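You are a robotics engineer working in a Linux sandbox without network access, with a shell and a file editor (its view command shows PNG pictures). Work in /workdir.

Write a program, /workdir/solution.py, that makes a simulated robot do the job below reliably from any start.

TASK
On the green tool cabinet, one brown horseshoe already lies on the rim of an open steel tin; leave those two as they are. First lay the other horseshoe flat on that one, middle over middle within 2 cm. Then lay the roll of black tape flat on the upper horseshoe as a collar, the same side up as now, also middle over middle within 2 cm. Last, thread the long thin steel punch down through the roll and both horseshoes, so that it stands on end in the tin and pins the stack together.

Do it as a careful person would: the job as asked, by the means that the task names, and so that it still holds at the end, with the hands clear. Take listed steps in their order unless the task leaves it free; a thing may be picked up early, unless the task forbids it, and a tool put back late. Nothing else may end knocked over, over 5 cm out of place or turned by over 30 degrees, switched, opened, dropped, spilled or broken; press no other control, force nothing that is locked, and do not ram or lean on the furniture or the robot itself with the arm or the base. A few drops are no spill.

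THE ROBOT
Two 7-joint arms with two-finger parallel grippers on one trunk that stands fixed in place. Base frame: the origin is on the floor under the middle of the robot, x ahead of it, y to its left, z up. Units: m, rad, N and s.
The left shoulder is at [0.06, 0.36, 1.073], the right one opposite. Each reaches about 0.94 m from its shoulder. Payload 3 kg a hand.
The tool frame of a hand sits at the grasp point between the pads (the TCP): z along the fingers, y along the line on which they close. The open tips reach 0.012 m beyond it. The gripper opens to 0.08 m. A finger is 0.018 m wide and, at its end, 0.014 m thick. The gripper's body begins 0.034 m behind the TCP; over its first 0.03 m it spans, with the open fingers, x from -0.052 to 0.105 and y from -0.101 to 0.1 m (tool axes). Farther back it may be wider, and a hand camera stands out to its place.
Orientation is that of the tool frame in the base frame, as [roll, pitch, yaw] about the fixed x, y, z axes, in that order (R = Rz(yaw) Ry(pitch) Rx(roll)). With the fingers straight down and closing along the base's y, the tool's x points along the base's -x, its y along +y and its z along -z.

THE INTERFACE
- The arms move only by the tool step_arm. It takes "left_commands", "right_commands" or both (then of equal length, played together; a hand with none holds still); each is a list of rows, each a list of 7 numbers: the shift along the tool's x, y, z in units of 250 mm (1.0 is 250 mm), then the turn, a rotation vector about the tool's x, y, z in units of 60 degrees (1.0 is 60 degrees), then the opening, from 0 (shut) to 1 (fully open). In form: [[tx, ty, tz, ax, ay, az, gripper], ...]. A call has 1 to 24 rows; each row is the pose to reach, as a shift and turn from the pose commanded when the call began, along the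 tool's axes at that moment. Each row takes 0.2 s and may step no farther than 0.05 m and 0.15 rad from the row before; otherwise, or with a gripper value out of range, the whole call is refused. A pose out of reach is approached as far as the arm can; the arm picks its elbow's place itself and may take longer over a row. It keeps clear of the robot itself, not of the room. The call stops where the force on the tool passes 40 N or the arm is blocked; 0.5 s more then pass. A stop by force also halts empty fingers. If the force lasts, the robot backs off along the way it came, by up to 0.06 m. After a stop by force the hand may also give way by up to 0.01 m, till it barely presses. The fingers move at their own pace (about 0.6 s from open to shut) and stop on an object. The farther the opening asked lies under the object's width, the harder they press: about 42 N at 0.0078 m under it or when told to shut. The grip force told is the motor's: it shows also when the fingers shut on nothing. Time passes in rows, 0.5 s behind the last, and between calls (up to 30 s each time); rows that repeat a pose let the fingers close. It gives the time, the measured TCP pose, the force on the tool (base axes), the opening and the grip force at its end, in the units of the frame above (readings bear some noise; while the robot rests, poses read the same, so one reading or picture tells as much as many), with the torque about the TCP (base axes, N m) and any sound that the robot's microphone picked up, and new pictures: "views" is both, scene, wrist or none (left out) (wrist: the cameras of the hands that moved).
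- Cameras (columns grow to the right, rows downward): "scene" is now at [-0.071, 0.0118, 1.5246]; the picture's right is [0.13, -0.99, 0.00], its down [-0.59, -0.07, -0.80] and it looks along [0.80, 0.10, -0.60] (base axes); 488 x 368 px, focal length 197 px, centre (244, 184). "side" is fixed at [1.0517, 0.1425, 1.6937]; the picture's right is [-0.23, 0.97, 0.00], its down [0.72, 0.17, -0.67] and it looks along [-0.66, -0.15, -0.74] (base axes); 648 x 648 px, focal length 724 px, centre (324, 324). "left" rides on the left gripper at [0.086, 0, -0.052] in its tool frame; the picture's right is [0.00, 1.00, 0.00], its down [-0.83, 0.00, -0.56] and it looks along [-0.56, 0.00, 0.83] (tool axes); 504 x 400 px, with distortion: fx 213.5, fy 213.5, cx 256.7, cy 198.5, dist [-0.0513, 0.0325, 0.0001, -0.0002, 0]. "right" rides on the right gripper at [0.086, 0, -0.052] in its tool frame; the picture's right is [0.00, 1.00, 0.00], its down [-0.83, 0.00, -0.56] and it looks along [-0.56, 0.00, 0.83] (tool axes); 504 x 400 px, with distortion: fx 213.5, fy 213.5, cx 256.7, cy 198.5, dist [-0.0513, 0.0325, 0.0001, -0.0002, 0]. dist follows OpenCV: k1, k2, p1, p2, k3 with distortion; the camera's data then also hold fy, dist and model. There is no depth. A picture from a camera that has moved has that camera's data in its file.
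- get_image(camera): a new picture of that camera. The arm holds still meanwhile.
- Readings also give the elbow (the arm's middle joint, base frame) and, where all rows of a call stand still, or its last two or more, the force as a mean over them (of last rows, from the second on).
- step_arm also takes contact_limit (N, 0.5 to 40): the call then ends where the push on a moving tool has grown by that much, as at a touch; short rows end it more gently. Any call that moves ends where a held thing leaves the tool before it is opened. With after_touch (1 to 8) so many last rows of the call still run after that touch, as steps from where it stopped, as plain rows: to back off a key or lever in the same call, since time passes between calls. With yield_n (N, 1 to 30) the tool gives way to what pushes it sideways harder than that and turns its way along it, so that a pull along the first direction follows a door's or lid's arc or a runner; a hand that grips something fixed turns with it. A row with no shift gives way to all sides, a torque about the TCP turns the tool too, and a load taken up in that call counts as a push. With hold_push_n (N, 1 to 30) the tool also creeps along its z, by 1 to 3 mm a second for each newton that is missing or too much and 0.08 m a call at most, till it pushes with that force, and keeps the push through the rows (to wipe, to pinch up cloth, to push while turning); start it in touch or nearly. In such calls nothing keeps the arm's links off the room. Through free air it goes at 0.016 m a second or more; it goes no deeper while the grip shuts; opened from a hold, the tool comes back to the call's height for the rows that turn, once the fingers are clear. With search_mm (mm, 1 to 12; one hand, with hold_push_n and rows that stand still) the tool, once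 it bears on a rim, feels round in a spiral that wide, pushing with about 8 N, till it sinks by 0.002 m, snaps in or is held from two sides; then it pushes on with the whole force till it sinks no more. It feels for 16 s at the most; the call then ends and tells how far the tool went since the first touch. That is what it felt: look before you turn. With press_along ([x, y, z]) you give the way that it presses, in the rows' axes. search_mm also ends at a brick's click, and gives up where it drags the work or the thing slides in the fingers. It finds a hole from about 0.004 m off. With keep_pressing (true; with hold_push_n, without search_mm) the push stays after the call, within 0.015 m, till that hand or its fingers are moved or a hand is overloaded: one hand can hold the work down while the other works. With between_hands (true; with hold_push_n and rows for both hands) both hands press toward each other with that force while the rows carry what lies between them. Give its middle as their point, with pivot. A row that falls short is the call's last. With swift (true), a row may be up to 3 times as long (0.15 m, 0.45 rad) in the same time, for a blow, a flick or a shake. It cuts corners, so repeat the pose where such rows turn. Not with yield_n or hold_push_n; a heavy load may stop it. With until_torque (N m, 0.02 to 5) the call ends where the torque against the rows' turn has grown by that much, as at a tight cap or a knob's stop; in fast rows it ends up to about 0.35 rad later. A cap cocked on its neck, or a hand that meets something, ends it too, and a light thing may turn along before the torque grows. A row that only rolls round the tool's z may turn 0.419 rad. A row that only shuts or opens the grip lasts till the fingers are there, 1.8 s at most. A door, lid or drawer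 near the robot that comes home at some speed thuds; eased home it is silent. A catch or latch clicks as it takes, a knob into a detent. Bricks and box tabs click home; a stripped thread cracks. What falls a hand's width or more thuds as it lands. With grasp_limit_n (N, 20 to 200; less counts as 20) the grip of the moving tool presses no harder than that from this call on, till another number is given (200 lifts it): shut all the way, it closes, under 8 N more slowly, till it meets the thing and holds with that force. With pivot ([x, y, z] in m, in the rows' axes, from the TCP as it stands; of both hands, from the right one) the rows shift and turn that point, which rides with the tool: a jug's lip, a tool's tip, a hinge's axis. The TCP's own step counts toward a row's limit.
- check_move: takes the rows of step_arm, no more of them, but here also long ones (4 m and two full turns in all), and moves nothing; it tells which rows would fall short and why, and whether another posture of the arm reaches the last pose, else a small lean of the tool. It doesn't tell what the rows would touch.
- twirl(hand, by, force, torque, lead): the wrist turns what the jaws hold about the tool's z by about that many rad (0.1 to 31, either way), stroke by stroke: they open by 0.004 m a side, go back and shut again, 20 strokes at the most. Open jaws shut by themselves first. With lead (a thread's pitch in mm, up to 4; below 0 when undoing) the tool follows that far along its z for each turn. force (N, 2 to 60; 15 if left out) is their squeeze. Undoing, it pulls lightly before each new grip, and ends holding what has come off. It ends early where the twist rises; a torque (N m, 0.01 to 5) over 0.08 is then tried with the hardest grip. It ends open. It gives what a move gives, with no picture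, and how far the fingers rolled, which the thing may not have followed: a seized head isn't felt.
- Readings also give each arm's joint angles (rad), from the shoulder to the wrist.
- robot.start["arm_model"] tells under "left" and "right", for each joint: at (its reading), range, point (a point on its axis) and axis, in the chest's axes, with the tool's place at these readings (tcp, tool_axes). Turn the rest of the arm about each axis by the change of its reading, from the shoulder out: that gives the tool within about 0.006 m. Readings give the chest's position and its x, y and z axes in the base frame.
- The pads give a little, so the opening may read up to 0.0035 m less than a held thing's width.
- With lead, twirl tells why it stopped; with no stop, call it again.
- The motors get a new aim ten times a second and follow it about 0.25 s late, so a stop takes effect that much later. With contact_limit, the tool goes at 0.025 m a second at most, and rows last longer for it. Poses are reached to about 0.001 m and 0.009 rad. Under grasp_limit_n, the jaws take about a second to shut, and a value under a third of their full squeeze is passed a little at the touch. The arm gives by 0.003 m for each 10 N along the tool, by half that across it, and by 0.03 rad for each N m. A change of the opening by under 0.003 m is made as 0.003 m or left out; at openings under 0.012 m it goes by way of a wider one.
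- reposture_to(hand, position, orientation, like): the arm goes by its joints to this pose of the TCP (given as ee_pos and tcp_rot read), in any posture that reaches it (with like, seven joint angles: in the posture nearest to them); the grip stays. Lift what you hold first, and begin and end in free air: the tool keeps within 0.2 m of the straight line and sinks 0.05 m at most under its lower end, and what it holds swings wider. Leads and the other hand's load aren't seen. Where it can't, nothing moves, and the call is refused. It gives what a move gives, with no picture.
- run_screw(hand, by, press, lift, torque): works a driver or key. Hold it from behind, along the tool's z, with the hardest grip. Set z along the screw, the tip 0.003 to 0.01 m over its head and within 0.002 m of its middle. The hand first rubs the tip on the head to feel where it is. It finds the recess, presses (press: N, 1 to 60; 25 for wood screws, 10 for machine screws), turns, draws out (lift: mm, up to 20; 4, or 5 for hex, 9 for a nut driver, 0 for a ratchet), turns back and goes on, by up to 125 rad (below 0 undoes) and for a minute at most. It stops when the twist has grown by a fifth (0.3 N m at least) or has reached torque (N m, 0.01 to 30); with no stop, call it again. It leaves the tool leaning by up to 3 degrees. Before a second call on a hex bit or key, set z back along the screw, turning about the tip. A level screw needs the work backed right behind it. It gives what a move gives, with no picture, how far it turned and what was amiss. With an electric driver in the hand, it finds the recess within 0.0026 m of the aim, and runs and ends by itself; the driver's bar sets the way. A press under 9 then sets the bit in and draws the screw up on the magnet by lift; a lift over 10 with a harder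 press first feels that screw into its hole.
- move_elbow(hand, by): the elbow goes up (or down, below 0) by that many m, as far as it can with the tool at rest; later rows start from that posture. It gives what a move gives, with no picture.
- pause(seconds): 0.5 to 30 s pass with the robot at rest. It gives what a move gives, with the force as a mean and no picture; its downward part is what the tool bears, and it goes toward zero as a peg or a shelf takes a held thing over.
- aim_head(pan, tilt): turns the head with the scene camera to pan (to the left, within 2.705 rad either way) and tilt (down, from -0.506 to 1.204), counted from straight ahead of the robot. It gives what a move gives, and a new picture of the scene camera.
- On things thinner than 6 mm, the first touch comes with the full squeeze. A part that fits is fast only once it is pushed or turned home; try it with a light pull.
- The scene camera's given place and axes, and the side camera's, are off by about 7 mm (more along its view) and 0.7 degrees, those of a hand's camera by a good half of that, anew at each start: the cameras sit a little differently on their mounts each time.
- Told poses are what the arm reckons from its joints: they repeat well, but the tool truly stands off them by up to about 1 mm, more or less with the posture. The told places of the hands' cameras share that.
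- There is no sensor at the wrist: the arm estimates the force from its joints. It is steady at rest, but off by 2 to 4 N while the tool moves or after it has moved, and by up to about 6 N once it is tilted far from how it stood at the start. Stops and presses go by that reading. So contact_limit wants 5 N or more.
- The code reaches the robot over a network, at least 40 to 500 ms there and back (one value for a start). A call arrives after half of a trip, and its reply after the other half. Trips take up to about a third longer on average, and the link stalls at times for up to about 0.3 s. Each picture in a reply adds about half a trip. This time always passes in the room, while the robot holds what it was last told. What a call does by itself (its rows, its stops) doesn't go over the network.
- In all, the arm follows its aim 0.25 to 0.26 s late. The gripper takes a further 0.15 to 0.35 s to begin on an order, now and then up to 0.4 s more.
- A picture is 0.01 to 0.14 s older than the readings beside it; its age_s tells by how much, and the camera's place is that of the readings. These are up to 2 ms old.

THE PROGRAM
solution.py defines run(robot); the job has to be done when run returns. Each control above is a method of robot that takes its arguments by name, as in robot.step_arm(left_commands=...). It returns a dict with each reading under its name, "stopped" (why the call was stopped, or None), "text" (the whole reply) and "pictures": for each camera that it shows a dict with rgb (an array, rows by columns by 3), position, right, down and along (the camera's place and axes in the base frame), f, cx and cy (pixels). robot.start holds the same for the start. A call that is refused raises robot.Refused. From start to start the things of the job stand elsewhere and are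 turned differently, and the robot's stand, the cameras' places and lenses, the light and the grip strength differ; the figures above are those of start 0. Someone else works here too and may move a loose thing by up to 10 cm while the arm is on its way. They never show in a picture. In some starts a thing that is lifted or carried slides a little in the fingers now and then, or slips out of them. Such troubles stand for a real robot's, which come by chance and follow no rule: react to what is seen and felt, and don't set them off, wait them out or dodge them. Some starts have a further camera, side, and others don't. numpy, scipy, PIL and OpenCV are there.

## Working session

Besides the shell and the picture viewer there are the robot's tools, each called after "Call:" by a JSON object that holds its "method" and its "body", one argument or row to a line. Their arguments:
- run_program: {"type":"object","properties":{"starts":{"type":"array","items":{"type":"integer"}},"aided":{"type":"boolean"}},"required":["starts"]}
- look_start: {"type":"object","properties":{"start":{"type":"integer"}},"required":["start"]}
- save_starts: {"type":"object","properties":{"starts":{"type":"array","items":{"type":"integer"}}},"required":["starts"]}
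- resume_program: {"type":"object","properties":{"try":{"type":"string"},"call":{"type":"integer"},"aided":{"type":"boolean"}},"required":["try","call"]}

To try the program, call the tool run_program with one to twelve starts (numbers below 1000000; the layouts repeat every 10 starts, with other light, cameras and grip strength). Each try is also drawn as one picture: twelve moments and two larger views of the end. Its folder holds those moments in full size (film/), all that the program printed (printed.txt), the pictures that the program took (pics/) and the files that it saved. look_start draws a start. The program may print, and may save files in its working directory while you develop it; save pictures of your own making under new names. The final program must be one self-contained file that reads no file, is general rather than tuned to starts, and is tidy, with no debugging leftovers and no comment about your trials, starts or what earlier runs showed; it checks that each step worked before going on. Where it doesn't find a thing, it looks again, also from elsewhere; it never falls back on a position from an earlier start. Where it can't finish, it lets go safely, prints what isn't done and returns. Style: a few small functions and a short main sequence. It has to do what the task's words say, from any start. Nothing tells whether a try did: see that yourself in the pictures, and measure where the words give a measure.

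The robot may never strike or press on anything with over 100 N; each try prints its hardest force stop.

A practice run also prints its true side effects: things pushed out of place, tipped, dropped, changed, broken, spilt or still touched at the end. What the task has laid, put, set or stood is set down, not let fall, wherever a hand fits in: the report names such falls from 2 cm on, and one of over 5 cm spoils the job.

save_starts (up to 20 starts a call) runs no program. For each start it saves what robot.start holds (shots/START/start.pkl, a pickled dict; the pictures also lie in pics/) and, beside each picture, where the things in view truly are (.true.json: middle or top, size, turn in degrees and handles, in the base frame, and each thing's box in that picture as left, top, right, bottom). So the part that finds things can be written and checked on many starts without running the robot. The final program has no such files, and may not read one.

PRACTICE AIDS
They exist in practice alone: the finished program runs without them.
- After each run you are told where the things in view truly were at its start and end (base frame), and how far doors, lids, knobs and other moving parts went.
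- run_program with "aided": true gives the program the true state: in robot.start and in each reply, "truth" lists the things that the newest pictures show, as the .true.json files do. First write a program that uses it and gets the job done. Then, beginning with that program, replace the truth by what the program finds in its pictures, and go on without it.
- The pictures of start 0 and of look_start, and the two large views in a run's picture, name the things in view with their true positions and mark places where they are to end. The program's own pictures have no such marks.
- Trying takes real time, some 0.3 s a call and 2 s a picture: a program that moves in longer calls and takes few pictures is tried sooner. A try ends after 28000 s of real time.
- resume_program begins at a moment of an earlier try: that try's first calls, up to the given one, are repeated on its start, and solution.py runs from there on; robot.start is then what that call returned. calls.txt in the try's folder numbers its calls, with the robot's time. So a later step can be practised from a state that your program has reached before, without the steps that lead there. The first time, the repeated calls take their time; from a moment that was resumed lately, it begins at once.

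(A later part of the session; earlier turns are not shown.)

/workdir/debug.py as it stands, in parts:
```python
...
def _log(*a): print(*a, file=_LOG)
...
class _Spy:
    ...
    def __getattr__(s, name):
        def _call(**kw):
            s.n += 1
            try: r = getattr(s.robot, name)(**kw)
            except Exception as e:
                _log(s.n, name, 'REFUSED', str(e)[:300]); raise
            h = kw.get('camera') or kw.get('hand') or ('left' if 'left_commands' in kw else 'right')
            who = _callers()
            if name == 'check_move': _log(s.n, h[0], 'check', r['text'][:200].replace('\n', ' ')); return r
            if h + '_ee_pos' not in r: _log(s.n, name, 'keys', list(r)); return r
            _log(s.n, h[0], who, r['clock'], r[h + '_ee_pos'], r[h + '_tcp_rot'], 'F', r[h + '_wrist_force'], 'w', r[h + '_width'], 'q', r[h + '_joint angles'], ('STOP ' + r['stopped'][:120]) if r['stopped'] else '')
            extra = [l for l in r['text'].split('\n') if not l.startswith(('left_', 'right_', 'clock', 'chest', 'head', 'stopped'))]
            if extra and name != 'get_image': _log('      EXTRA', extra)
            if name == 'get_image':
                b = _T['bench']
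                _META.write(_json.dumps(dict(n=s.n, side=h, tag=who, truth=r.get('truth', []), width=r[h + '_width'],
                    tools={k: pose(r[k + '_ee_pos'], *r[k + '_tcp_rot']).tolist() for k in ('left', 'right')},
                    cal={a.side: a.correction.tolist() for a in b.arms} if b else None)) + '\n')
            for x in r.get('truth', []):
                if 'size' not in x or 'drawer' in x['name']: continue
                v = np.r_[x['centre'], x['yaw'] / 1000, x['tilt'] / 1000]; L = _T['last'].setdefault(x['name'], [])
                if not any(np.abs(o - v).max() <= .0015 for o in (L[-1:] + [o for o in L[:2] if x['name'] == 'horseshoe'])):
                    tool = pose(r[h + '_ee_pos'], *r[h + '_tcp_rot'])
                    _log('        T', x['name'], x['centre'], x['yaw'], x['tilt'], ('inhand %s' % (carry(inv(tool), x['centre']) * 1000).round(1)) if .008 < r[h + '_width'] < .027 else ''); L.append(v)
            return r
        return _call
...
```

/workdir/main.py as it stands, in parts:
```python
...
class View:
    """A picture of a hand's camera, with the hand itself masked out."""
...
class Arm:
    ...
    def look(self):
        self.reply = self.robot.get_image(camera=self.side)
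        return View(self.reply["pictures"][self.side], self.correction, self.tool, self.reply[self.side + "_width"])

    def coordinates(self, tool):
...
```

```bash
cd /workdir && cat runs/006_start20/log.txt; cat runs/006_start20/printed.txt; ls runs/006_start20 runs/006_start20/pics; cat start0/pics/000_left.true.json 2>/dev/null | head -50
```

```text
1 get_image keys ['stopped', 'text', 'taken', 'truth', 'pictures']
Traceback (most recent call last):
  File "solution.py", line 844, in run
    def run(robot): _old_run(_Spy(robot))
                    ~~~~~~~~^^^^^^^^^^^^^
  File "solution.py", line 777, in run
    bench = Bench(robot)
  File "solution.py", line 841, in _init
    def _init(s, robot): _old_init(s, robot); _T['bench'] = s
                         ~~~~~~~~~^^^^^^^^^^
  File "solution.py", line 382, in __init__
    self.arms = [Arm(robot, "left"), Arm(robot, "right")]
                 ~~~^^^^^^^^^^^^^^^
  File "solution.py", line 276, in __init__
    self.mount = inv(self.tool) @ self.look().frame
                                  ~~~~~~~~~^^
  File "solution.py", line 289, in look
    return View(self.reply["pictures"][self.side], self.correction, self.tool, self.reply[self.side + "_width"])
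                                                                    ^^^^^^^^^
  File "solution.py", line 281, in tool
    return pose(self.reply[self.side + "_ee_pos"], *self.reply[self.side + "_tcp_rot"])
                ~~~~~~~~~~^^^^^^^^^^^^^^^^^^^^^^^
KeyError: 'left_ee_pos'
runs/006_start20:
calls.txt
film
film.png
log.txt
meta.jsonl
pics
printed.txt
solution.py

runs/006_start20/pics:
000_left.json
000_left.png
000_right.json
000_right.png
000_scene.json
000_scene.png
000_side.json
000_side.png
001_left.json
001_left.png
```

View /workdir/start0/pics/000_side.png

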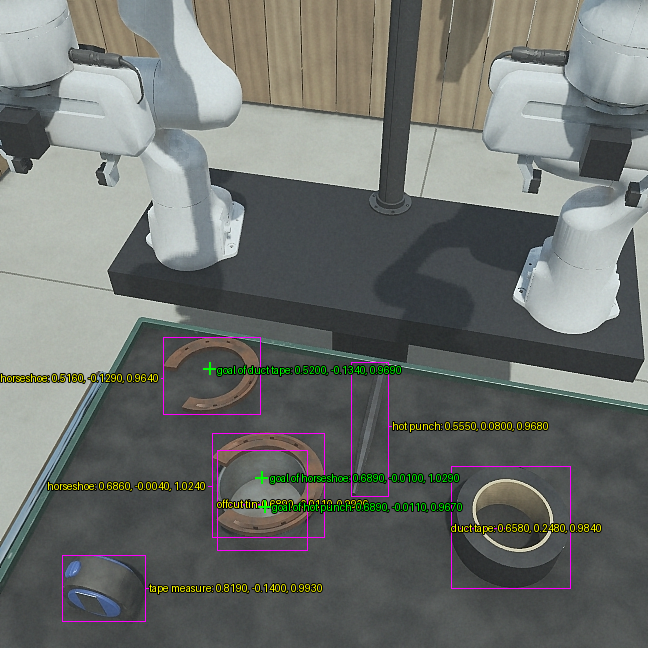

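```bash
cd /workdir && python - <<'E'
s=open('main.py').read()
s=s.replace('''        self.reply = self.robot.get_image(camera=self.side)
        return View(self.reply["pictures"][self.side], self.correction, self.tool, self.reply[self.side + "_width"])
''','''        picture = self.robot.get_image(camera=self.side)["pictures"][self.side]
        return View(picture, self.correction, self.tool, self.reply[self.side + "_width"])
''')
open('main.py','w').write(s)
d=open('debug.py').read()
d=d.replace("s.n = 0\n","s.n = 0; s.last = dict(robot.start)\n")
d=d.replace("""            if h + '_ee_pos' not in r: _log(s.n, name, 'keys', list(r)); return r
""","""            out = r; s.last.update(r); r = dict(s.last)
""")
d=d.replace("""L.append(v)
            return r""","""L.append(v)
            return out""")
open('debug.py','w').write(d)
E
cat main.py debug.py > solution.py; cat runs/006_start20/pics/001_left.json | head -c 900
```

```text
{"position": [0.4062, 0.2703, 1.3158], "right": [0.0014, 1.0, 0.0014], "down": [0.8271, -0.0019, 0.562], "along": [0.562, 0.0004, -0.8271], "f": 213.5, "cx": 256.7, "cy": 198.5, "fy": 213.5, "dist": [-0.0513, 0.0325, 0.0001, -0.0002, 0], "model": "radial", "age_s": 0.045}
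```

Call:
{"method": "run_program", "body": {
  "starts": [20,21],
  "aided": true
}}

```text
start 20: the program ran to its end; ended at 210 s after 116 calls; force stops 0; side effects: none; picture: runs/007_start20/film.png
truly, at the start (base frame, m): horseshoe middle [0.516, -0.129, 0.964], turned 40.0 degrees; horseshoe middle [0.686, -0.004, 1.024], turned 23.0 degrees; duct tape middle [0.658, 0.248, 0.984], turned -96.0 degrees; hot punch middle [0.555, 0.08, 0.968], turned -90.0 degrees; offcut tin middle [0.689, -0.011, 0.99], turned 22.0 degrees; tape measure middle [0.819, -0.14, 0.993], turned -90.0 degrees; top tool cabinet drawer middle [0.581, 0.08, 0.872], slid to 0.0 (shut 0.0, open 0.375)
truly, at the end (base frame, m): horseshoe middle [0.686, -0.005, 1.032], turned 57.0 degrees; horseshoe middle [0.686, -0.004, 1.024], turned 23.0 degrees; duct tape middle [0.692, -0.012, 1.06], turned -101.0 degrees; hot punch middle [0.716, -0.002, 1.058], turned -37.0 degrees; offcut tin middle [0.689, -0.011, 0.99], turned 23.0 degrees; tape measure middle [0.819, -0.14, 0.993], turned -90.0 degrees
truly, parts that move: top tool cabinet drawer slides from 0 (shut) to 375 (open) mm: 0 at the start, 0 to 0 on the way, 0 at the end; second tool cabinet drawer slides from 0 (shut) to 375 (open) mm: 0 at the start, 0 to 0 on the way, 0 at the end; third tool cabinet drawer slides from 0 (shut) to 375 (open) mm: 0 at the start, 0 to 0 on the way, 0 at the end; fourth tool cabinet drawer slides from 0 (shut) to 375 (open) mm: 0 at the start, 0 to 0 on the way, 0 at the end
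Done: the horseshoes and the roll are stacked, and the punch stands in the tin.

start 21: the program ran to its end; ended at 66 s after 44 calls; force stops 0; side effects: none; picture: runs/007_start21/film.png
truly, at the start (base frame, m): horseshoe middle [0.644, -0.228, 0.964], turned -70.0 degrees; horseshoe middle [0.735, 0.019, 1.024], turned 114.0 degrees; duct tape middle [0.79, 0.171, 0.984], turned -71.0 degrees; hot punch middle [0.555, 0.03, 0.968], turned -90.0 degrees; offcut tin middle [0.742, 0.022, 0.99], turned 114.0 degrees
truly, at the end (base frame, m): horseshoe middle [0.644, -0.228, 0.964], turned -70.0 degrees; horseshoe middle [0.735, 0.019, 1.024], turned 114.0 degrees; duct tape middle [0.79, 0.171, 0.984], turned -71.0 degrees; hot punch middle [0.555, 0.03, 0.968], turned -90.0 degrees; offcut tin middle [0.742, 0.022, 0.99], turned 114.0 degrees; tape measure middle [0.819, -0.19, 0.993], turned -90.0 degrees; top tool cabinet drawer middle [0.581, 0.03, 0.872], slid to 0.0 (shut 0.0, open 0.375); second tool cabinet drawer middle [0.581, 0.03, 0.779], slid to 0.0 (shut 0.0, open 0.375)
truly, parts that move: top tool cabinet drawer slides from 0 (shut) to 375 (open) mm: 0 at the start, 0 to 0 on the way, 0 at the end; second tool cabinet drawer slides from 0 (shut) to 375 (open) mm: 0 at the start, 0 to 0 on the way, 0 at the end; third tool cabinet drawer slides from 0 (shut) to 375 (open) mm: 0 at the start, 0 to 0 on the way, 0 at the end
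Not done: find the tin, lay the horseshoe, lay the roll, thread the punch (the arm fell short).
```

```bash
cd /workdir && cat > brief.sh <<'E'
#!/bin/bash
# brief.sh run : log without poses
sed -E 's/ \[[-0-9., ]*\] \[[-0-9., ]*\] F \[[-0-9., ]*\]//; s/ q \[[-0-9., ]*\]//; s/ +/ /g' $1/log.txt | cut -c1-${2:-170}
E
./brief.sh runs/007_start20; echo; cut -c1-250 runs/007_start21/log.txt | head -40
```

```text
1 l look 0.0 w 0.0799 
 T horseshoe [0.516, -0.129, 0.964] 40.0 0 
 T horseshoe [0.686, -0.004, 1.024] 23.0 0 
 T duct tape [0.658, 0.248, 0.984] -96.0 0 
 T hot punch [0.555, 0.08, 0.968] -90.0 90 
 T offcut tin [0.689, -0.011, 0.99] 22.0 0 
 T tape measure [0.819, -0.14, 0.993] -90.0 1 
2 r look 0.0 w 0.0799 
3 l move<travel<watch<survey<get_bearings 2.0 w 0.0799 
 EXTRA ["left joints allow a turn about the tool's z of: [4.538, -2.793]"]
4 l look<watch<survey<get_bearings 2.0 w 0.0799 
5 r move<travel<watch<survey<get_bearings 3.9 w 0.0799 
 EXTRA ["right joints allow a turn about the tool's z of: [2.793, -4.538]"]
6 r look<watch<survey<get_bearings 3.9 w 0.0799 
 * confirmed ('horseshoe', 'yes', [518.7, -135.8, 962.2, 0.0, 0.0, 130.3], [1.0, 1.0], 0.614) cpu 0.0
 * confirmed ('horseshoe', 'yes', [686.3, -11.1, 1025.2, 0.0, 0.0, 113.1], [1.0, 0.97], 0.507) cpu 0.0
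7 r move<travel<make_room<calibrate<get_bearings 9.8 w 0.0799 
 EXTRA ["right joints allow a turn about the tool's z of: [3.142, -3.84]"]
8 l move<calibrate<get_bearings 11.6 w 0.0799 
 EXTRA ["left joints allow a turn about the tool's z of: [3.491, -1.92]"]
9 l look<calibrate<get_bearings 11.6 w 0.0799 
10 l move<calibrate<get_bearings 15.1 w 0.0799 
 EXTRA ["left joints allow a turn about the tool's z of: [3.316, -2.443]"]
11 l look<calibrate<get_bearings 15.1 w 0.0799 
12 l move<calibrate<get_bearings 20.2 w 0.0799 
 EXTRA ["left joints allow a turn about the tool's z of: [4.887, -1.571]"]
13 l look<calibrate<get_bearings 20.2 w 0.0799 
14 l move<calibrate<get_bearings 24.1 w 0.0799 
 EXTRA ["left joints allow a turn about the tool's z of: [4.538, -1.047]"]
15 l look<calibrate<get_bearings 24.1 w 0.0799 
 * hand_eye ([686.8, -10.1, 1030.0, 0.0, 0.0, 112.6], [1.0, 4.1, -5.1, -0.1, -0.0, -0.1]) cpu 0.3
16 l move<travel<watch<calibrate<get_bearings 27.7 w 0.0799 
 EXTRA ["left joints allow a turn about the tool's z of: [4.189, -2.618]"]
17 l look<watch<calibrate<get_bearings 27.7 w 0.0799 
18 l move<travel<make_room<calibrate<get_bearings 30.0 w 0.0799 
 EXTRA ["left joints allow a turn about the tool's z of: [3.84, -3.142]"]
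19 r move<calibrate<get_bearings 32.4 w 0.0799 
 EXTRA ["right joints allow a turn about the tool's z of: [1.92, -3.491]"]
20 r look<calibrate<get_bearings 32.4 w 0.0799 
21 r move<calibrate<get_bearings 35.9 w 0.0799 
 EXTRA ["right joints allow a turn about the tool's z of: [1.745, -4.014]"]
22 r look<calibrate<get_bearings 35.9 w 0.0799 
23 r move<calibrate<get_bearings 41.0 w 0.0799 
 EXTRA ["right joints allow a turn about the tool's z of: [2.443, -3.316]"]
24 r look<calibrate<get_bearings 41.0 w 0.0799 
25 r move<calibrate<get_bearings 45.0 w 0.0799 
 EXTRA ["right joints allow a turn about the tool's z of: [2.967, -2.618]"]
26 r look<calibrate<get_bearings 45.0 w 0.0799 
 * hand_eye ([688.3, -9.2, 1029.9, 0.0, 0.0, 112.3], [2.3, 4.1, 1.8, 0.2, 0.1, 0.1]) cpu 0.3
27 r move<travel<watch<calibrate<get_bearings 48.0 w 0.0799 
 EXTRA ["right joints allow a turn about the tool's z of: [2.618, -3.491]"]
28 r look<watch<calibrate<get_bearings 48.0 w 0.0799 
29 l move<travel<watch<survey<get_bearings 50.3 w 0.0799 
 EXTRA ["left joints allow a turn about the tool's z of: [4.538, -2.793]"]
30 l look<watch<survey<get_bearings 50.3 w 0.0799 
31 r move<travel<watch<survey<get_bearings 52.4 w 0.0799 
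 EXTRA ["right joints allow a turn about the tool's z of: [2.793, -4.538]"]
32 r look<watch<survey<get_bearings 52.4 w 0.0799 
 * confirmed ("cabinet's top", 'yes', [678.7, 80.1, 960.4, 0.0, 0.0, -0.0], [0.95, 0.96], 0.585) cpu 0.0
33 l move<travel<watch<survey<shoe_step 55.2 w 0.0799 
 EXTRA ["left joints allow a turn about the tool's z of: [4.712, -2.618]"]
34 l look<watch<survey<shoe_step 55.2 w 0.0799 
35 r move<travel<watch<survey<shoe_step 56.8 w 0.0799 
 EXTRA ["right joints allow a turn about the tool's z of: [2.967, -4.363]"]
36 r look<watch<survey<shoe_step 56.8 w 0.0799 
 * confirmed ('horseshoe', 'yes', [688.0, -12.1, 1028.4, 0.0, 0.0, 112.8], [1.0, 0.95], 0.526) cpu 0.0
 * confirmed ('horseshoe', 'yes', [685.6, -10.7, 1036.4, 0.0, 0.0, 112.1], [0.95, 0.84], 0.484) cpu 0.0
 * confirmed ('horseshoe', 'yes', [519.1, -134.9, 968.4, 0.0, 0.0, 129.8], [1.0, 0.99], 0.556) cpu 0.0
 * confirmed ('roll', 'yes', [656.3, 246.0, 1008.4, 0.0, 0.0, 118.0], [0.89, 0.69], 0.459) cpu 0.0
 * confirmed ('punch', 'yes', [555.0, 79.4, 968.4, 0.0, 0.0, -0.5], [0.86, 0.92], 0.674) cpu 0.0
37 r move<travel<make_room<choose<lay<shoe_step 63.0 w 0.0799 
 EXTRA ["right joints allow a turn about the tool's z of: [3.316, -3.84]"]
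38 l check every row is in reach
 * choose ('left', [499.9, -84.9, 973.9, 180.0, 0.0, 18.5], [658.0, 32.3, 1041.9, 180.0, 0.0, 31.5]) cpu 0.1
39 l move<travel<pick<lay<shoe_step 69.2 w 0.0439 
 EXTRA ["left joints allow a turn about the tool's z of: [1.745, -4.014]"]
40 l move<travel<pick<lay<shoe_step 70.2 w 0.0439 
 EXTRA ["left joints allow a turn about the tool's z of: [1.571, -4.189]"]
41 l look<pick<lay<shoe_step 70.2 w 0.0439 
 * confirmed ('horseshoe', 'yes', [518.9, -133.5, 968.4, 0.0, 0.0, 130.1], [0.96], 0.546) cpu 0.0
42 l move<travel<pick<lay<shoe_step 71.7 w 0.0439 
 EXTRA ["left joints allow a turn about the tool's z of: [1.745, -4.189]"]
43 l look<pick<lay<shoe_step 71.7 w 0.0439 
 * confirmed ('horseshoe', 'yes', [519.2, -134.2, 968.4, 0.0, 0.0, 129.7], [0.86], 0.405) cpu 0.0
44 l lower<pick<lay<shoe_step 73.6 w 0.0439 
 EXTRA ["left joints allow a turn about the tool's z of: [1.745, -4.189]"]
45 l lower<pick<lay<shoe_step 75.0 w 0.0439 
 EXTRA ["left joints allow a turn about the tool's z of: [1.745, -4.189]"]
46 l grip<pick<lay<shoe_step 76.4 w 0.0215 
 EXTRA ["left joints allow a turn about the tool's z of: [1.745, -4.189]"]
 T horseshoe [0.517, -0.127, 0.964] 42.0 0 inhand [ 3. 45.6 9.1]
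47 l move<lay<shoe_step 78.4 w 0.0211 
 EXTRA ["left joints allow a turn about the tool's z of: [1.571, -4.189]"]
 T horseshoe [0.518, -0.126, 1.057] 43.0 2 inhand [ 3.6 45.2 10. ]
48 l look<ring_in_hand<lay<shoe_step 78.4 w 0.0211 
 * ring_in_hand ([2.8, 53.1, 4.7, -179.9, 0.1, -111.2], 'same') cpu 0.3
49 l move<lay<shoe_step 81.4 w 0.0211 
 EXTRA ["left joints allow a turn about the tool's z of: [1.571, -4.363]"]
 T horseshoe [0.686, -0.007, 1.056] 56.0 2 inhand [ 4.3 46.3 9.5]
50 l look<ring_in_hand<lay<shoe_step 81.4 w 0.0211 
 * ring_in_hand ([2.8, 53.1, 4.7, -179.9, 0.1, -111.2], 'same') cpu 0.4
51 l move<lay<shoe_step 82.6 w 0.0211 
 EXTRA ["left joints allow a turn about the tool's z of: [1.571, -4.363]"]
 T horseshoe [0.685, -0.004, 1.051] 56.0 2 inhand [ 4.8 45.8 10.2]
52 l lower<lay<shoe_step 83.8 w 0.0211 
 EXTRA ["left joints allow a turn about the tool's z of: [1.571, -4.363]"]
 T horseshoe [0.686, -0.005, 1.041] 57.0 2 inhand [ 4.6 45.9 9.7]
53 l lower<lay<shoe_step 87.0 w 0.0211 STOP stopped in row 13 (left hand): the force on the tool changed by as much as was asked; the commanded pose now lies on the
 EXTRA ["left joints allow a turn about the tool's z of: [1.571, -4.363]"]
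 T horseshoe [0.686, -0.005, 1.032] 57.0 0 inhand [ 3.6 45.8 9.9]
54 l grip<lay<shoe_step 88.2 w 0.0403 
 EXTRA ["left joints allow a turn about the tool's z of: [1.571, -4.363]"]
55 l move<lay<shoe_step 89.5 w 0.0403 
 EXTRA ["left joints allow a turn about the tool's z of: [1.571, -4.363]"]
56 l move<travel<watch<survey<shoe_step 95.0 w 0.0799 
 EXTRA ["left joints allow a turn about the tool's z of: [3.665, -1.92]"]
57 l look<watch<survey<shoe_step 95.0 w 0.0799 
58 r move<travel<watch<survey<shoe_step 97.2 w 0.0799 
 EXTRA ["right joints allow a turn about the tool's z of: [2.443, -3.316]"]
59 r look<watch<survey<shoe_step 97.2 w 0.0799 
 * confirmed ('horseshoe', 'yes', [689.5, -10.1, 1028.4, 0.0, 0.0, 111.9], [0.79, 0.78], 0.377) cpu 0.0
 * confirmed ('horseshoe', 'yes', [690.5, -11.8, 1036.4, 0.0, 0.0, 146.8], [0.96, 0.69], 0.433) cpu 0.0
 * confirmed ('horseshoe', 'NO', [832.7, -188.4, 968.4, 0.0, 0.0, -41.9], [0.35, 0.21], 0.119) cpu 0.0
 * confirmed ('roll', 'yes', [657.3, 246.6, 1008.4, 0.0, 0.0, -40.1], [0.9, 0.65], 0.456) cpu 0.0
 * confirmed ('punch', 'yes', [554.4, 79.4, 968.4, 0.0, 0.0, -0.5], [0.87, 0.97], 0.67) cpu 0.0
60 l move<travel<watch<survey<roll_step 103.0 w 0.0799 
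 EXTRA ["left joints allow a turn about the tool's z of: [4.712, -1.92]"]
61 l look<watch<survey<roll_step 103.0 w 0.0799 
62 r move<travel<watch<survey<roll_step 104.7 w 0.0799 
 EXTRA ["right joints allow a turn about the tool's z of: [2.967, -4.363]"]
63 r look<watch<survey<roll_step 104.7 w 0.0799 
 * confirmed ('roll', 'NO', [642.8, 31.3, 1084.4, 0.0, 0.0, -42.4], [0.62, 0.1], 0.163) cpu 0.0
 * confirmed ('horseshoe', 'yes', [691.0, -13.0, 1036.4, 0.0, 0.0, 149.6], [0.94, 0.72], 0.416) cpu 0.0
 * confirmed ('roll', 'yes', [656.3, 246.1, 1008.4, 0.0, 0.0, 33.9], [0.85, 0.65], 0.448) cpu 0.0
 * confirmed ('punch', 'yes', [554.5, 79.4, 968.4, 0.0, 0.0, -0.4], [0.87, 0.93], 0.683) cpu 0.0
64 r move<travel<make_room<choose<lay<roll_step 110.2 w 0.0799 
 EXTRA ["right joints allow a turn about the tool's z of: [3.142, -3.84]"]
65 l check every row is in reach
 * choose ('left', [613.4, 267.0, 992.4, 180.0, 0.0, 63.9], [649.8, 11.2, 1068.4, 180.0, 0.0, 59.6]) cpu 0.1
66 l move<travel<pick<lay<roll_step 115.1 w 0.0439 
 EXTRA ["left joints allow a turn about the tool's z of: [1.745, -3.84]"]
67 l look<pick<lay<roll_step 115.1 w 0.0439 
 * confirmed ('roll', 'yes', [657.9, 247.3, 1008.4, 0.0, 0.0, 33.9], [0.89], 0.733) cpu 0.0
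68 l move<travel<pick<lay<roll_step 116.6 w 0.0439 
 EXTRA ["left joints allow a turn about the tool's z of: [1.745, -4.014]"]
69 l look<pick<lay<roll_step 116.6 w 0.0439 
 * confirmed ('roll', 'yes', [658.3, 246.9, 1008.4, 0.0, 0.0, 33.9], [0.97], 0.709) cpu 0.0
70 l lower<pick<lay<roll_step 119.2 w 0.0439 
 EXTRA ["left joints allow a turn about the tool's z of: [1.745, -4.014]"]
71 l lower<pick<lay<roll_step 120.6 w 0.0439 
 EXTRA ["left joints allow a turn about the tool's z of: [1.745, -4.014]"]
72 l grip<pick<lay<roll_step 122.6 w 0.0188 
 EXTRA ["left joints allow a turn about the tool's z of: [1.745, -4.014]"]
73 l move<lay<roll_step 124.6 w 0.0188 
 EXTRA ["left joints allow a turn about the tool's z of: [1.745, -3.84]"]
 T duct tape [0.657, 0.247, 1.084] -97.0 0 inhand [-0.2 47.1 8.4]
74 l look<ring_in_hand<lay<roll_step 124.6 w 0.0188 
 * ring_in_hand ([0.1, 47.6, -16.2, 179.8, 0.1, 30.2], 'same') cpu 0.3
75 l move<lay<roll_step 128.2 w 0.0188 
 EXTRA ["left joints allow a turn about the tool's z of: [2.094, -3.84]"]
 T duct tape [0.691, -0.012, 1.086] -101.0 0 inhand [ 0.8 47.1 8.7]
76 l look<ring_in_hand<lay<roll_step 128.2 w 0.0188 
 * ring_in_hand ([0.1, 47.6, -16.2, 179.8, 0.1, 30.2], 'same') cpu 0.3
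77 l move<lay<roll_step 129.4 w 0.0188 
 EXTRA ["left joints allow a turn about the tool's z of: [2.094, -3.84]"]
 T duct tape [0.691, -0.013, 1.08] -101.0 0 inhand [ 0. 47.4 8.6]
78 l lower<lay<roll_step 130.6 w 0.0188 
 EXTRA ["left joints allow a turn about the tool's z of: [2.094, -4.014]"]
 T duct tape [0.691, -0.013, 1.069] -101.0 0 inhand [ 0.3 47.3 8.8]
79 l lower<lay<roll_step 133.9 w 0.0188 STOP stopped in row 14 (left hand): the force on the tool changed by as much as was asked; the commanded pose now lies on the
 EXTRA ["left joints allow a turn about the tool's z of: [2.094, -4.014]"]
 T duct tape [0.691, -0.012, 1.06] -101.0 0 inhand [ 0.9 47.4 8.5]
80 l grip<lay<roll_step 135.3 w 0.0396 
 EXTRA ["left joints allow a turn about the tool's z of: [2.094, -4.014]"]
81 l move<lay<roll_step 136.7 w 0.0396 
 EXTRA ["left joints allow a turn about the tool's z of: [2.094, -3.84]"]
82 l move<travel<watch<survey<roll_step 141.5 w 0.0799 
 EXTRA ["left joints allow a turn about the tool's z of: [4.538, -1.92]"]
83 l look<watch<survey<roll_step 141.5 w 0.0799 
84 r move<travel<watch<survey<roll_step 143.8 w 0.0799 
 EXTRA ["right joints allow a turn about the tool's z of: [2.443, -3.491]"]
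85 r look<watch<survey<roll_step 143.8 w 0.0799 
 * confirmed ('roll', 'yes', [690.3, -13.6, 1084.4, 0.0, 0.0, -138.5], [0.82, 0.96], 0.532) cpu 0.0
86 l move<travel<watch<survey<punch_step 145.7 w 0.0799 
 EXTRA ["left joints allow a turn about the tool's z of: [4.712, -1.92]"]
87 l look<watch<survey<punch_step 145.7 w 0.0799 
88 r move<travel<watch<survey<punch_step 147.2 w 0.0799 
 EXTRA ["right joints allow a turn about the tool's z of: [2.967, -4.363]"]
89 r look<watch<survey<punch_step 147.2 w 0.0799 
 * confirmed ('roll', 'yes', [690.2, -13.7, 1084.4, 0.0, 0.0, 130.6], [0.81, 0.9], 0.503) cpu 0.0
 * confirmed ('punch', 'yes', [555.0, 79.4, 968.4, 0.0, 0.0, -0.5], [0.87, 0.94], 0.688) cpu 0.0
90 r move<travel<make_room<choose<thread<punch_step 152.2 w 0.0799 
 EXTRA ["right joints allow a turn about the tool's z of: [3.142, -3.84]"]
91 l check every row is in reach
 * choose ('left', [495.0, 79.9, 976.9, 180.0, -35.0, -0.5], [608.1, 123.3, 1143.4, 180.0, 55.0, 121.2]) cpu 0.4
92 l move<travel<pick<thread<punch_step 158.1 w 0.0436 
 EXTRA ["left joints allow a turn about the tool's z of: [2.094, -3.665]"]
93 l move<travel<pick<thread<punch_step 160.4 w 0.0436 
 EXTRA ["left joints allow a turn about the tool's z of: [1.745, -5.236]"]
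94 l look<pick<thread<punch_step 160.4 w 0.0436 
 * confirmed ('punch', 'yes', [555.4, 80.5, 968.4, 0.0, 0.0, -0.1], [0.78], 0.604) cpu 0.0
95 l move<travel<pick<thread<punch_step 162.4 w 0.0436 
 EXTRA ["left joints allow a turn about the tool's z of: [1.92, -3.665]"]
96 l look<pick<thread<punch_step 162.4 w 0.0436 
 * confirmed ('punch', 'yes', [555.9, 80.0, 968.4, 0.0, 0.0, 0.1], [0.75], 0.585) cpu 0.0
97 l lower<pick<thread<punch_step 164.3 w 0.0436 
 EXTRA ["left joints allow a turn about the tool's z of: [2.094, -3.491]"]
98 l lower<pick<thread<punch_step 165.5 w 0.0436 
 EXTRA ["left joints allow a turn about the tool's z of: [2.094, -3.491]"]
99 l grip<pick<thread<punch_step 166.9 w 0.0155 
 EXTRA ["left joints allow a turn about the tool's z of: [2.094, -3.491]"]
100 l move<thread<punch_step 172.3 w 0.0155 
 EXTRA ["left joints allow a turn about the tool's z of: [1.745, -4.014]"]
 T hot punch [0.612, 0.076, 1.068] -79.0 21 inhand [42.4 1.5 40.2]
101 l move<thread<punch_step 175.1 w 0.0155 
 EXTRA ["left joints allow a turn about the tool's z of: [3.665, -3.665]"]
 T hot punch [0.613, 0.117, 1.084] -32.0 0 inhand [42.3 1.5 41.1]
102 r move<travel<watch<punch_in_hand<thread<punch_step 177.2 w 0.0799 
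 EXTRA ["right joints allow a turn about the tool's z of: [2.967, -3.84]"]
103 r look<watch<punch_in_hand<thread<punch_step 177.2 w 0.0799 
 * punch_in_hand ([44.7, 2.8, 42.2, 179.1, -35.0, 0.5], 'theta 35.0', '') cpu 0.2
104 l move<thread<punch_step 181.8 w 0.0155 
 EXTRA ["left joints allow a turn about the tool's z of: [2.443, -3.316]"]
 T hot punch [0.709, -0.006, 1.207] -39.0 4 inhand [42.5 1.9 41.2]
105 r move<travel<watch<punch_in_hand<thread<punch_step 183.8 w 0.0799 
 EXTRA ["right joints allow a turn about the tool's z of: [2.793, -4.189]"]
106 r look<watch<punch_in_hand<thread<punch_step 183.8 w 0.0799 
 * punch_in_hand ([44.7, 2.8, 42.2, 179.1, -35.0, 0.5], 'theta 35.0', 'UNCLEAR') cpu 0.2
107 l move<thread<punch_step 184.8 w 0.0155 
 EXTRA ["left joints allow a turn about the tool's z of: [2.443, -3.316]"]
108 l lower<thread<punch_step 190.2 w 0.0155 
 EXTRA ["left joints allow a turn about the tool's z of: [2.094, -3.491]"]
 T hot punch [0.709, -0.005, 1.089] -39.0 4 inhand [42.2 2.1 41.1]
109 l lower<thread<punch_step 191.6 w 0.0155 
 EXTRA ["left joints allow a turn about the tool's z of: [2.094, -3.491]"]
 T hot punch [0.709, -0.005, 1.074] -39.0 4 inhand [42.5 1.8 41. ]
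110 l lower<thread<punch_step 196.2 w 0.0155 STOP stopped in row 20 (left hand): the force on the tool changed by as much as was asked; the commanded pose now lies on the
 EXTRA ["left joints allow a turn about the tool's z of: [2.094, -3.491]"]
 T hot punch [0.708, -0.005, 1.059] -39.0 4 inhand [42.4 1.7 40.4]
111 l grip<thread<punch_step 201.6 w 0.0614 
 EXTRA ["left joints allow a turn about the tool's z of: [2.094, -3.665]"]
 T hot punch [0.716, -0.002, 1.058] -37.0 9 
112 l move<thread<punch_step 203.4 w 0.0614 
 EXTRA ["left joints allow a turn about the tool's z of: [2.094, -3.491]"]
113 l move<travel<watch<survey<punch_step 207.6 w 0.0799 
 EXTRA ["left joints allow a turn about the tool's z of: [3.665, -1.92]"]
114 l look<watch<survey<punch_step 207.6 w 0.0799 
115 r move<travel<watch<survey<punch_step 210.0 w 0.0799 
 EXTRA ["right joints allow a turn about the tool's z of: [2.269, -3.316]"]
116 r look<watch<survey<punch_step 210.0 w 0.0799 
 * confirmed ('roll', 'yes', [691.0, -13.3, 1084.4, 0.0, 0.0, 33.0], [0.76, 0.94], 0.616) cpu 0.0
 * confirmed ('punch', 'NO', [568.1, 413.7, 968.4, 0.0, 0.0, 94.5], [0.44, 0.18], 0.2) cpu 0.0

1 l look 0.0 [0.4605, 0.1524, 1.3197] [3.141, 0.0, -3.141] F [0.0, 0.0, 0.0] w 0.08 q [0.257, -0.286, 0.178, 1.733, 0.051, 1.691, 0.433] 
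        T horseshoe [0.644, -0.228, 0.964] -70.0 0 
        T horseshoe [0.735, 0.019, 1.024] 114.0 0 
        T duct tape [0.79, 0.171, 0.984] -71.0 0 
        T hot punch [0.555, 0.03, 0.968] -90.0 90 
        T offcut tin [0.742, 0.022, 0.99] 114.0 0 
2 r look 0.0 [0.4563, -0.2542, 1.3119] [3.141, 0.0, 3.141] F [0.0, 0.0, 0.0] w 0.08 q [0.131, -0.412, 0.096, 1.873, 0.038, 1.681, 0.223] 
3 l move<travel<watch<survey<get_bearings 2.7 [0.4921, 0.2143, 1.2888] [3.14, 0.232, 2.87] F [1.4, -1.8, 0.4] w 0.08 q [0.258, -0.449, 0.056, 2.033, 0.014, 1.323, 0.037] 
      EXTRA ["left joints allow a turn about the tool's z of: [4.538, -2.793]"]
4 l look<watch<survey<get_bearings 2.7 [0.4921, 0.2143, 1.2888] [3.14, 0.232, 2.87] F [1.4, -1.8, 0.4] w 0.08 q [0.258, -0.449, 0.056, 2.033, 0.014, 1.323, 0.037] 
5 r move<travel<watch<survey<get_bearings 5.0 [0.4923, -0.2138, 1.2893] [3.141, 0.234, -2.868] F [-0.8, 1.1, 0.7] w 0.08 q [0.197, -0.45, 0.103, 2.033, 0.042, 1.323, 0.016] 
      EXTRA ["right joints allow a turn about the tool's z of: [2.793, -4.538]"]
        T tape measure [0.819, -0.19, 0.993] -90.0 1 
6 r look<watch<survey<get_bearings 5.0 [0.4923, -0.2138, 1.2893] [3.141, 0.234, -2.868] F [-0.8, 1.1, 0.7] w 0.08 q [0.197, -0.45, 0.103, 2.033, 0.042, 1.323, 0.016] 
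   * confirmed ('horseshoe', 'yes', [642.5, -232.5, 965.4, 0.0, 0.0, 18.7], [1.0, 0.85], 0.45) cpu 0.0
   * confirmed ('horseshoe', 'yes', [746.1, 20.0, 1026.7, 0.0, 0.0, -156.1], [1.0, 0.89], 0.43) cpu 0.0
7 r move<travel<make_room<calibrate<get_bearings 11.5 [0.4461, -0.3473, 1.339] [3.138, 0.344, -2.285] F [0.1, -1.0, 0.3] w 0.08 q [0.293, -0.635, -0.253, 2.037, 0.094, 1.48, -0.784] 
      EXTRA ["right joints allow a turn about the tool's z of: [3.142, -3.84]"]
8 l move<calibrate<get_bearings 13.5 [0.641, 0.0707, 1.2034] [3.136, 0.187, 2.681] F [1.6, -2.1, -0.6] w 0.08 q [0.326, 0.162, 0.15, 1.574, -0.033, 1.22, 0.021] 
      EXTRA ["left joints allow a turn about the tool's z of: [3.665, -2.094]"]
9 l look<calibrate<get_bearings 13.5 [0.641, 0.0707, 1.2034] [3.136, 0.187, 2.681] F [1.6, -2.1, -0.6] w 0.08 q [0.326, 0.162, 0.15, 1.574, -0.033, 1.22, 0.021] 
10 l move<calibrate<get_bearings 17.5 [0.6822, 0.0107, 1.1227] [2.538, -0.163, 1.871] F [0.2, -2.1, 2.9] w 0.08 q [0.497, 0.363, 0.159, 1.56, -0.726, 1.073, -0.372] 
      EXTRA ["left joints allow a turn about the tool's z of: [3.316, -2.443]"]
11 l look<calibrate<get_bearings 17.5 [0.6822, 0.0107, 1.1227] [2.538, -0.163, 1.871] F [0.2, -2.1, 2.9] w 0.08 q [0.497, 0.363, 0.159, 1.56, -0.726, 1.073, -0.372] 
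12 l move<calibrate<get_bearings 23.1 [0.7138, 0.0773, 1.1228] [-2.541, -0.169, -2.784] F [2.1, -1.5, -2.3] w 0.08 q [0.096, 0.361, 0.234, 1.578, 0.572, 1.014, 0.456] 
      EXTRA ["left joints allow a turn about the tool's z of: [4.887, -1.571]"]
13 l look<calibrate<get_bearings 23.1 [0.7138, 0.0773, 1.1228] [-2.541, -0.169, -2.784] F [2.1, -1.5, -2.3] w 0.08 q [0.096, 0.361, 0.234, 1.578, 0.572, 1.014, 0.456] 
14 l move<calibrate<get_bearings 27.4 [0.6988, 0.0253, 1.151] [3.14, 0.749, 3.033] F [0.0, -3.7, -0.3] w 0.08 q [0.482, 0.211, 0.014, 1.833, -0.62, 0.464, 0.855] 
      EXTRA ["left joints allow a turn about the tool's z of: [4.538, -1.222]"]
15 l look<calibrate<get_bearings 27.4 [0.6988, 0.0253, 1.151] [3.14, 0.749, 3.033] F [0.0, -3.7, -0.3] w 0.08 q [0.482, 0.211, 0.014, 1.833, -0.62, 0.464, 0.855] 
   * hand_eye ([740.7, 21.3, 1029.6, 0.0, 0.0, -155.7], [-2.0, 1.3, 2.3, 0.2, -0.1, -0.3]) cpu 0.3
16 l move<travel<watch<calibrate<get_bearings 31.5 [0.4653, 0.1744, 1.2798] [3.14, 0.162, 2.384] F [0.8, -1.3, 0.3] w 0.08 q [0.449, -0.435, -0.033, 2.021, 0.04, 1.4, -0.344] 
      EXTRA ["left joints allow a turn about the tool's z of: [4.189, -2.618]"]
17 l look<watch<calibrate<get_bearings 31.5 [0.4653, 0.1744, 1.2798] [3.14, 0.162, 2.384] F [0.8, -1.3, 0.3] w 0.08 q [0.449, -0.435, -0.033, 2.021, 0.04, 1.4, -0.344] 
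18 l move<travel<make_room<calibrate<get_bearings 34.1 [0.4462, 0.3459, 1.3396] [-3.142, 0.339, 2.297] F [2.4, -1.7, -1.0] w 0.08 q [0.412, -0.656, -0.318, 2.039, 0.028, 1.475, -0.712] 
      EXTRA ["left joints allow a turn about the tool's z of: [3.84, -3.142]"]
19 r move<calibrate<get_bearings 37.2 [0.6452, -0.037, 1.2036] [-3.14, 0.188, -2.639] F [0.7, 0.0, -0.3] w 0.08 q [0.408, 0.227, 0.11, 1.485, -0.031, 1.241, 0.019] 
      EXTRA ["right joints allow a turn about the tool's z of: [2.094, -3.665]"]
20 r look<calibrate<get_bearings 37.2 [0.6452, -0.037, 1.2036] [-3.14, 0.188, -2.639] F [0.7, 0.0, -0.3] w 0.08 q [0.408, 0.227, 0.11, 1.485, -0.031, 1.241, 0.019] 
21 r move<calibrate<get_bearings 41.2 [0.7176, -0.038, 1.123] [2.539, -0.164, 2.836] F [-0.8, 0.5, -0.4] w 0.08 q [0.248, 0.422, 0.117, 1.477, 0.6, 1.051, 0.45] 
```

View /workdir/runs/007_start20/film.png

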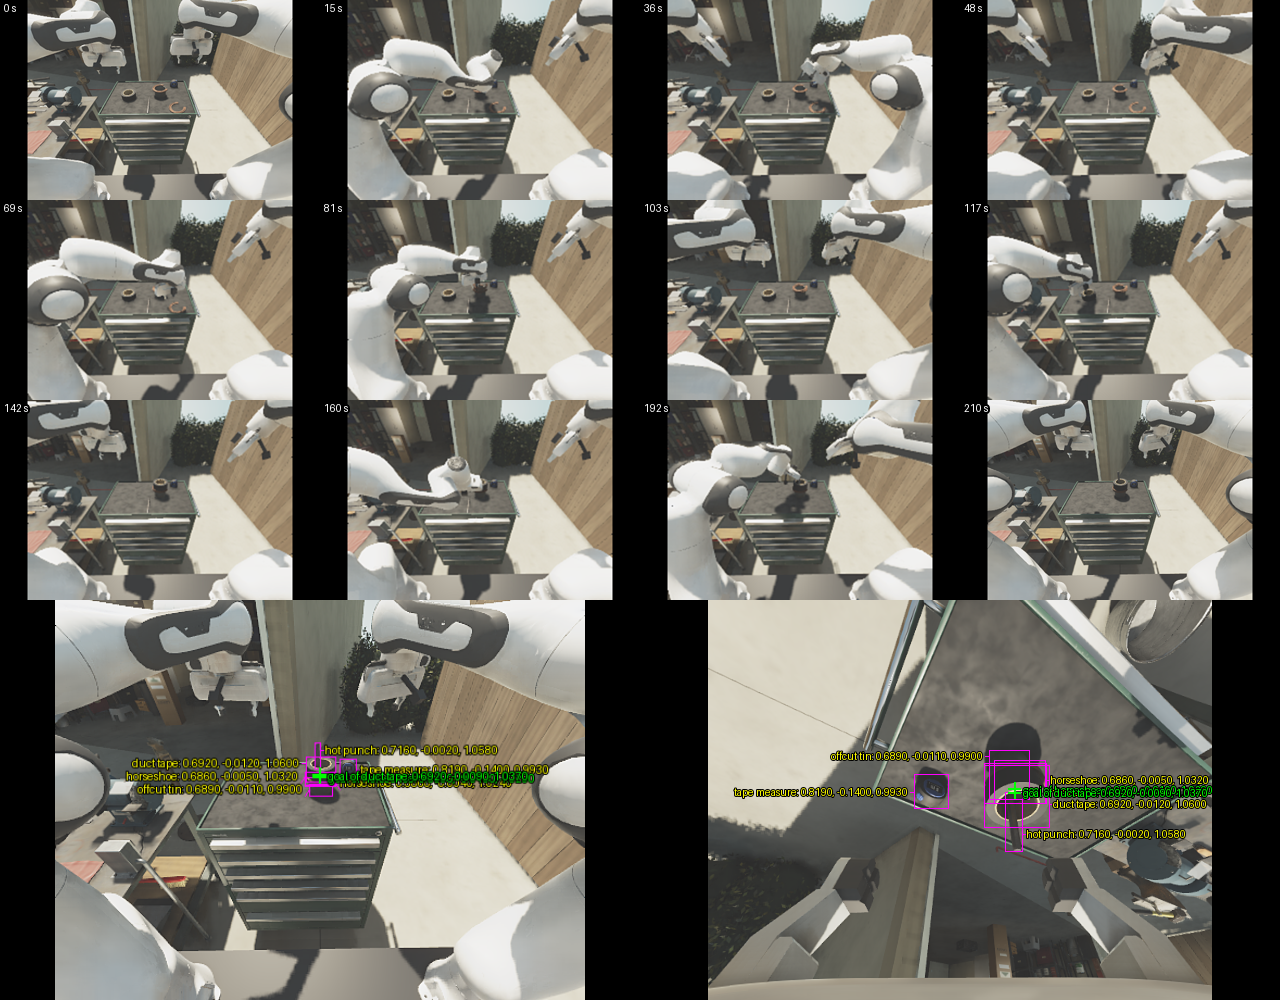

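```bash
cd /workdir && sed -i "s/if not l.startswith(('left_', 'right_', 'clock', 'chest', 'head', 'stopped'))/if not l.startswith(('left_', 'right_', 'clock', 'chest', 'head', 'stopped', 'left joints allow', 'right joints allow'))/" debug.py; grep -v "joints allow a turn.*\]\"\]$" runs/007_start21/log.txt | sed -n '28,60p' | cut -c1-420
```

```text
19 r move<calibrate<get_bearings 37.2 [0.6452, -0.037, 1.2036] [-3.14, 0.188, -2.639] F [0.7, 0.0, -0.3] w 0.08 q [0.408, 0.227, 0.11, 1.485, -0.031, 1.241, 0.019] 
20 r look<calibrate<get_bearings 37.2 [0.6452, -0.037, 1.2036] [-3.14, 0.188, -2.639] F [0.7, 0.0, -0.3] w 0.08 q [0.408, 0.227, 0.11, 1.485, -0.031, 1.241, 0.019] 
21 r move<calibrate<get_bearings 41.2 [0.7176, -0.038, 1.123] [2.539, -0.164, 2.836] F [-0.8, 0.5, -0.4] w 0.08 q [0.248, 0.422, 0.117, 1.477, 0.6, 1.051, 0.45] 
22 r look<calibrate<get_bearings 41.2 [0.7176, -0.038, 1.123] [2.539, -0.164, 2.836] F [-0.8, 0.5, -0.4] w 0.08 q [0.248, 0.422, 0.117, 1.477, 0.6, 1.051, 0.45] 
23 r move<calibrate<get_bearings 44.2 [0.7027, -0.0147, 1.1218] [2.988, -0.162, -2.841] F [-0.9, -1.1, -0.2] w 0.08 q [0.408, 0.935, 0.098, 0.483, 0.105, 1.857, 0.206] 
TROUBLE the arm fell short ['get_bearings', '<genexpr>', 'calibrate', 'move', 'run', 'require']
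24 l move<travel<watch<survey<get_bearings 46.5 [0.5466, 0.2425, 1.3137] [3.14, 0.131, 2.712] F [1.0, -3.2, -0.5] w 0.08 q [0.375, -0.229, -0.124, 1.73, -0.007, 1.51, -0.178] 
25 l look<watch<survey<get_bearings 46.5 [0.5466, 0.2425, 1.3137] [3.14, 0.131, 2.712] F [1.0, -3.2, -0.5] w 0.08 q [0.375, -0.229, -0.124, 1.73, -0.007, 1.51, -0.178] 
26 r move<travel<watch<survey<get_bearings 47.9 [0.702, -0.0149, 1.1238] [2.986, -0.162, -2.843] F [-0.2, -1.2, 0.4] w 0.08 q [0.405, 0.939, 0.106, 0.471, 0.099, 1.866, 0.211] 
TROUBLE the arm fell short ['get_bearings', 'survey', 'watch', 'travel', 'move', 'run', 'require']
27 l move<travel<watch<survey<get_bearings 49.4 [0.4901, 0.2509, 1.2903] [3.138, 0.246, 2.754] F [2.4, -2.7, 1.5] w 0.08 q [0.361, -0.494, -0.094, 2.07, -0.021, 1.318, -0.11] 
28 l look<watch<survey<get_bearings 49.4 [0.4901, 0.2509, 1.2903] [3.138, 0.246, 2.754] F [2.4, -2.7, 1.5] w 0.08 q [0.361, -0.494, -0.094, 2.07, -0.021, 1.318, -0.11] 
29 r move<travel<watch<survey<get_bearings 50.8 [0.701, -0.0152, 1.1261] [2.986, -0.164, -2.841] F [-0.1, -0.8, -0.9] w 0.08 q [0.405, 0.937, 0.112, 0.468, 0.096, 1.873, 0.213] 
TROUBLE the arm fell short ['get_bearings', 'survey', 'watch', 'travel', 'move', 'run', 'require']
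30 l move<travel<watch<survey<get_bearings 52.2 [0.5237, 0.2383, 1.2845] [3.14, 0.206, 2.759] F [1.6, -1.9, 0.9] w 0.08 q [0.365, -0.365, -0.094, 1.963, -0.012, 1.337, -0.106] 
31 l look<watch<survey<get_bearings 52.2 [0.5237, 0.2383, 1.2845] [3.14, 0.206, 2.759] F [1.6, -1.9, 0.9] w 0.08 q [0.365, -0.365, -0.094, 1.963, -0.012, 1.337, -0.106] 
32 r move<travel<watch<survey<get_bearings 53.5 [0.7001, -0.0155, 1.1289] [2.986, -0.162, -2.843] F [-0.3, 0.7, 0.0] w 0.08 q [0.403, 0.934, 0.115, 0.468, 0.094, 1.874, 0.213] 
TROUBLE the arm fell short ['get_bearings', 'survey', 'watch', 'travel', 'move', 'run', 'require']
33 l move<travel<watch<survey<get_bearings 54.9 [0.5341, 0.233, 1.2689] [-3.138, 0.22, 2.761] F [1.2, -1.5, 0.0] w 0.08 q [0.367, -0.346, -0.094, 1.99, -0.005, 1.278, -0.106] 
34 l look<watch<survey<get_bearings 54.9 [0.5341, 0.233, 1.2689] [-3.138, 0.22, 2.761] F [1.2, -1.5, 0.0] w 0.08 q [0.367, -0.346, -0.094, 1.99, -0.005, 1.278, -0.106] 
35 r move<travel<watch<survey<get_bearings 56.3 [0.6997, -0.0164, 1.1314] [2.986, -0.162, -2.843] F [-0.8, -0.2, -0.2] w 0.08 q [0.398, 0.92, 0.126, 0.485, 0.087, 1.869, 0.215] 
TROUBLE the arm fell short ['get_bearings', 'survey', 'watch', 'travel', 'move', 'run', 'require']
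36 l move<travel<watch<survey<get_bearings 57.8 [0.4981, 0.2052, 1.2874] [3.133, 0.229, 2.895] F [0.6, -2.0, -0.5] w 0.08 q [0.358, -0.419, -0.005, 2.011, -0.035, 1.323, 0.113] 
37 l look<watch<survey<get_bearings 57.8 [0.4981, 0.2052, 1.2874] [3.133, 0.229, 2.895] F [0.6, -2.0, -0.5] w 0.08 q [0.358, -0.419, -0.005, 2.011, -0.035, 1.323, 0.113] 
38 r move<travel<watch<survey<get_bearings 59.2 [0.6983, -0.0166, 1.1339] [2.986, -0.162, -2.843] F [-0.1, 0.1, 0.3] w 0.08 q [0.4, 0.922, 0.126, 0.476, 0.086, 1.878, 0.216] 
TROUBLE the arm fell short ['get_bearings', 'survey', 'watch', 'travel', 'move', 'run', 'require']
39 l move<travel<watch<survey<get_bearings 60.9 [0.5729, 0.2071, 1.2901] [-3.138, 0.091, 2.805] F [1.2, -1.7, -0.5] w 0.08 q [0.351, -0.112, -0.059, 1.658, 0.0, 1.504, -0.045] 
40 l look<watch<survey<get_bearings 60.9 [0.5729, 0.2071, 1.2901] [-3.138, 0.091, 2.805] F [1.2, -1.7, -0.5] w 0.08 q [0.351, -0.112, -0.059, 1.658, 0.0, 1.504, -0.045] 
41 r move<travel<watch<survey<get_bearings 62.2 [0.6979, -0.0171, 1.1361] [2.986, -0.162, -2.843] F [-0.5, -1.6, -1.5] w 0.08 q [0.394, 0.922, 0.141, 0.473, 0.073, 1.881, 0.22] 
TROUBLE the arm fell short ['get_bearings', 'survey', 'watch', 'travel', 'move', 'run', 'require']
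42 l move<travel<watch<survey<get_bearings 63.8 [0.5786, 0.2375, 1.2623] [-3.14, 0.16, 2.672] F [1.4, -2.6, -0.2] w 0.08 q [0.332, -0.18, -0.103, 1.822, 0.021, 1.342, -0.244] 
43 l look<watch<survey<get_bearings 63.8 [0.5786, 0.2375, 1.2623] [-3.14, 0.16, 2.672] F [1.4, -2.6, -0.2] w 0.08 q [0.332, -0.18, -0.103, 1.822, 0.021, 1.342, -0.244] 
44 r move<travel<watch<survey<get_bearings 65.4 [0.6967, -0.0174, 1.1384] [2.986, -0.162, -2.843] F [0.5, 0.1, -1.1] w 0.08 q [0.389, 0.911, 0.157, 0.483, 0.063, 1.881, 0.222] 
```

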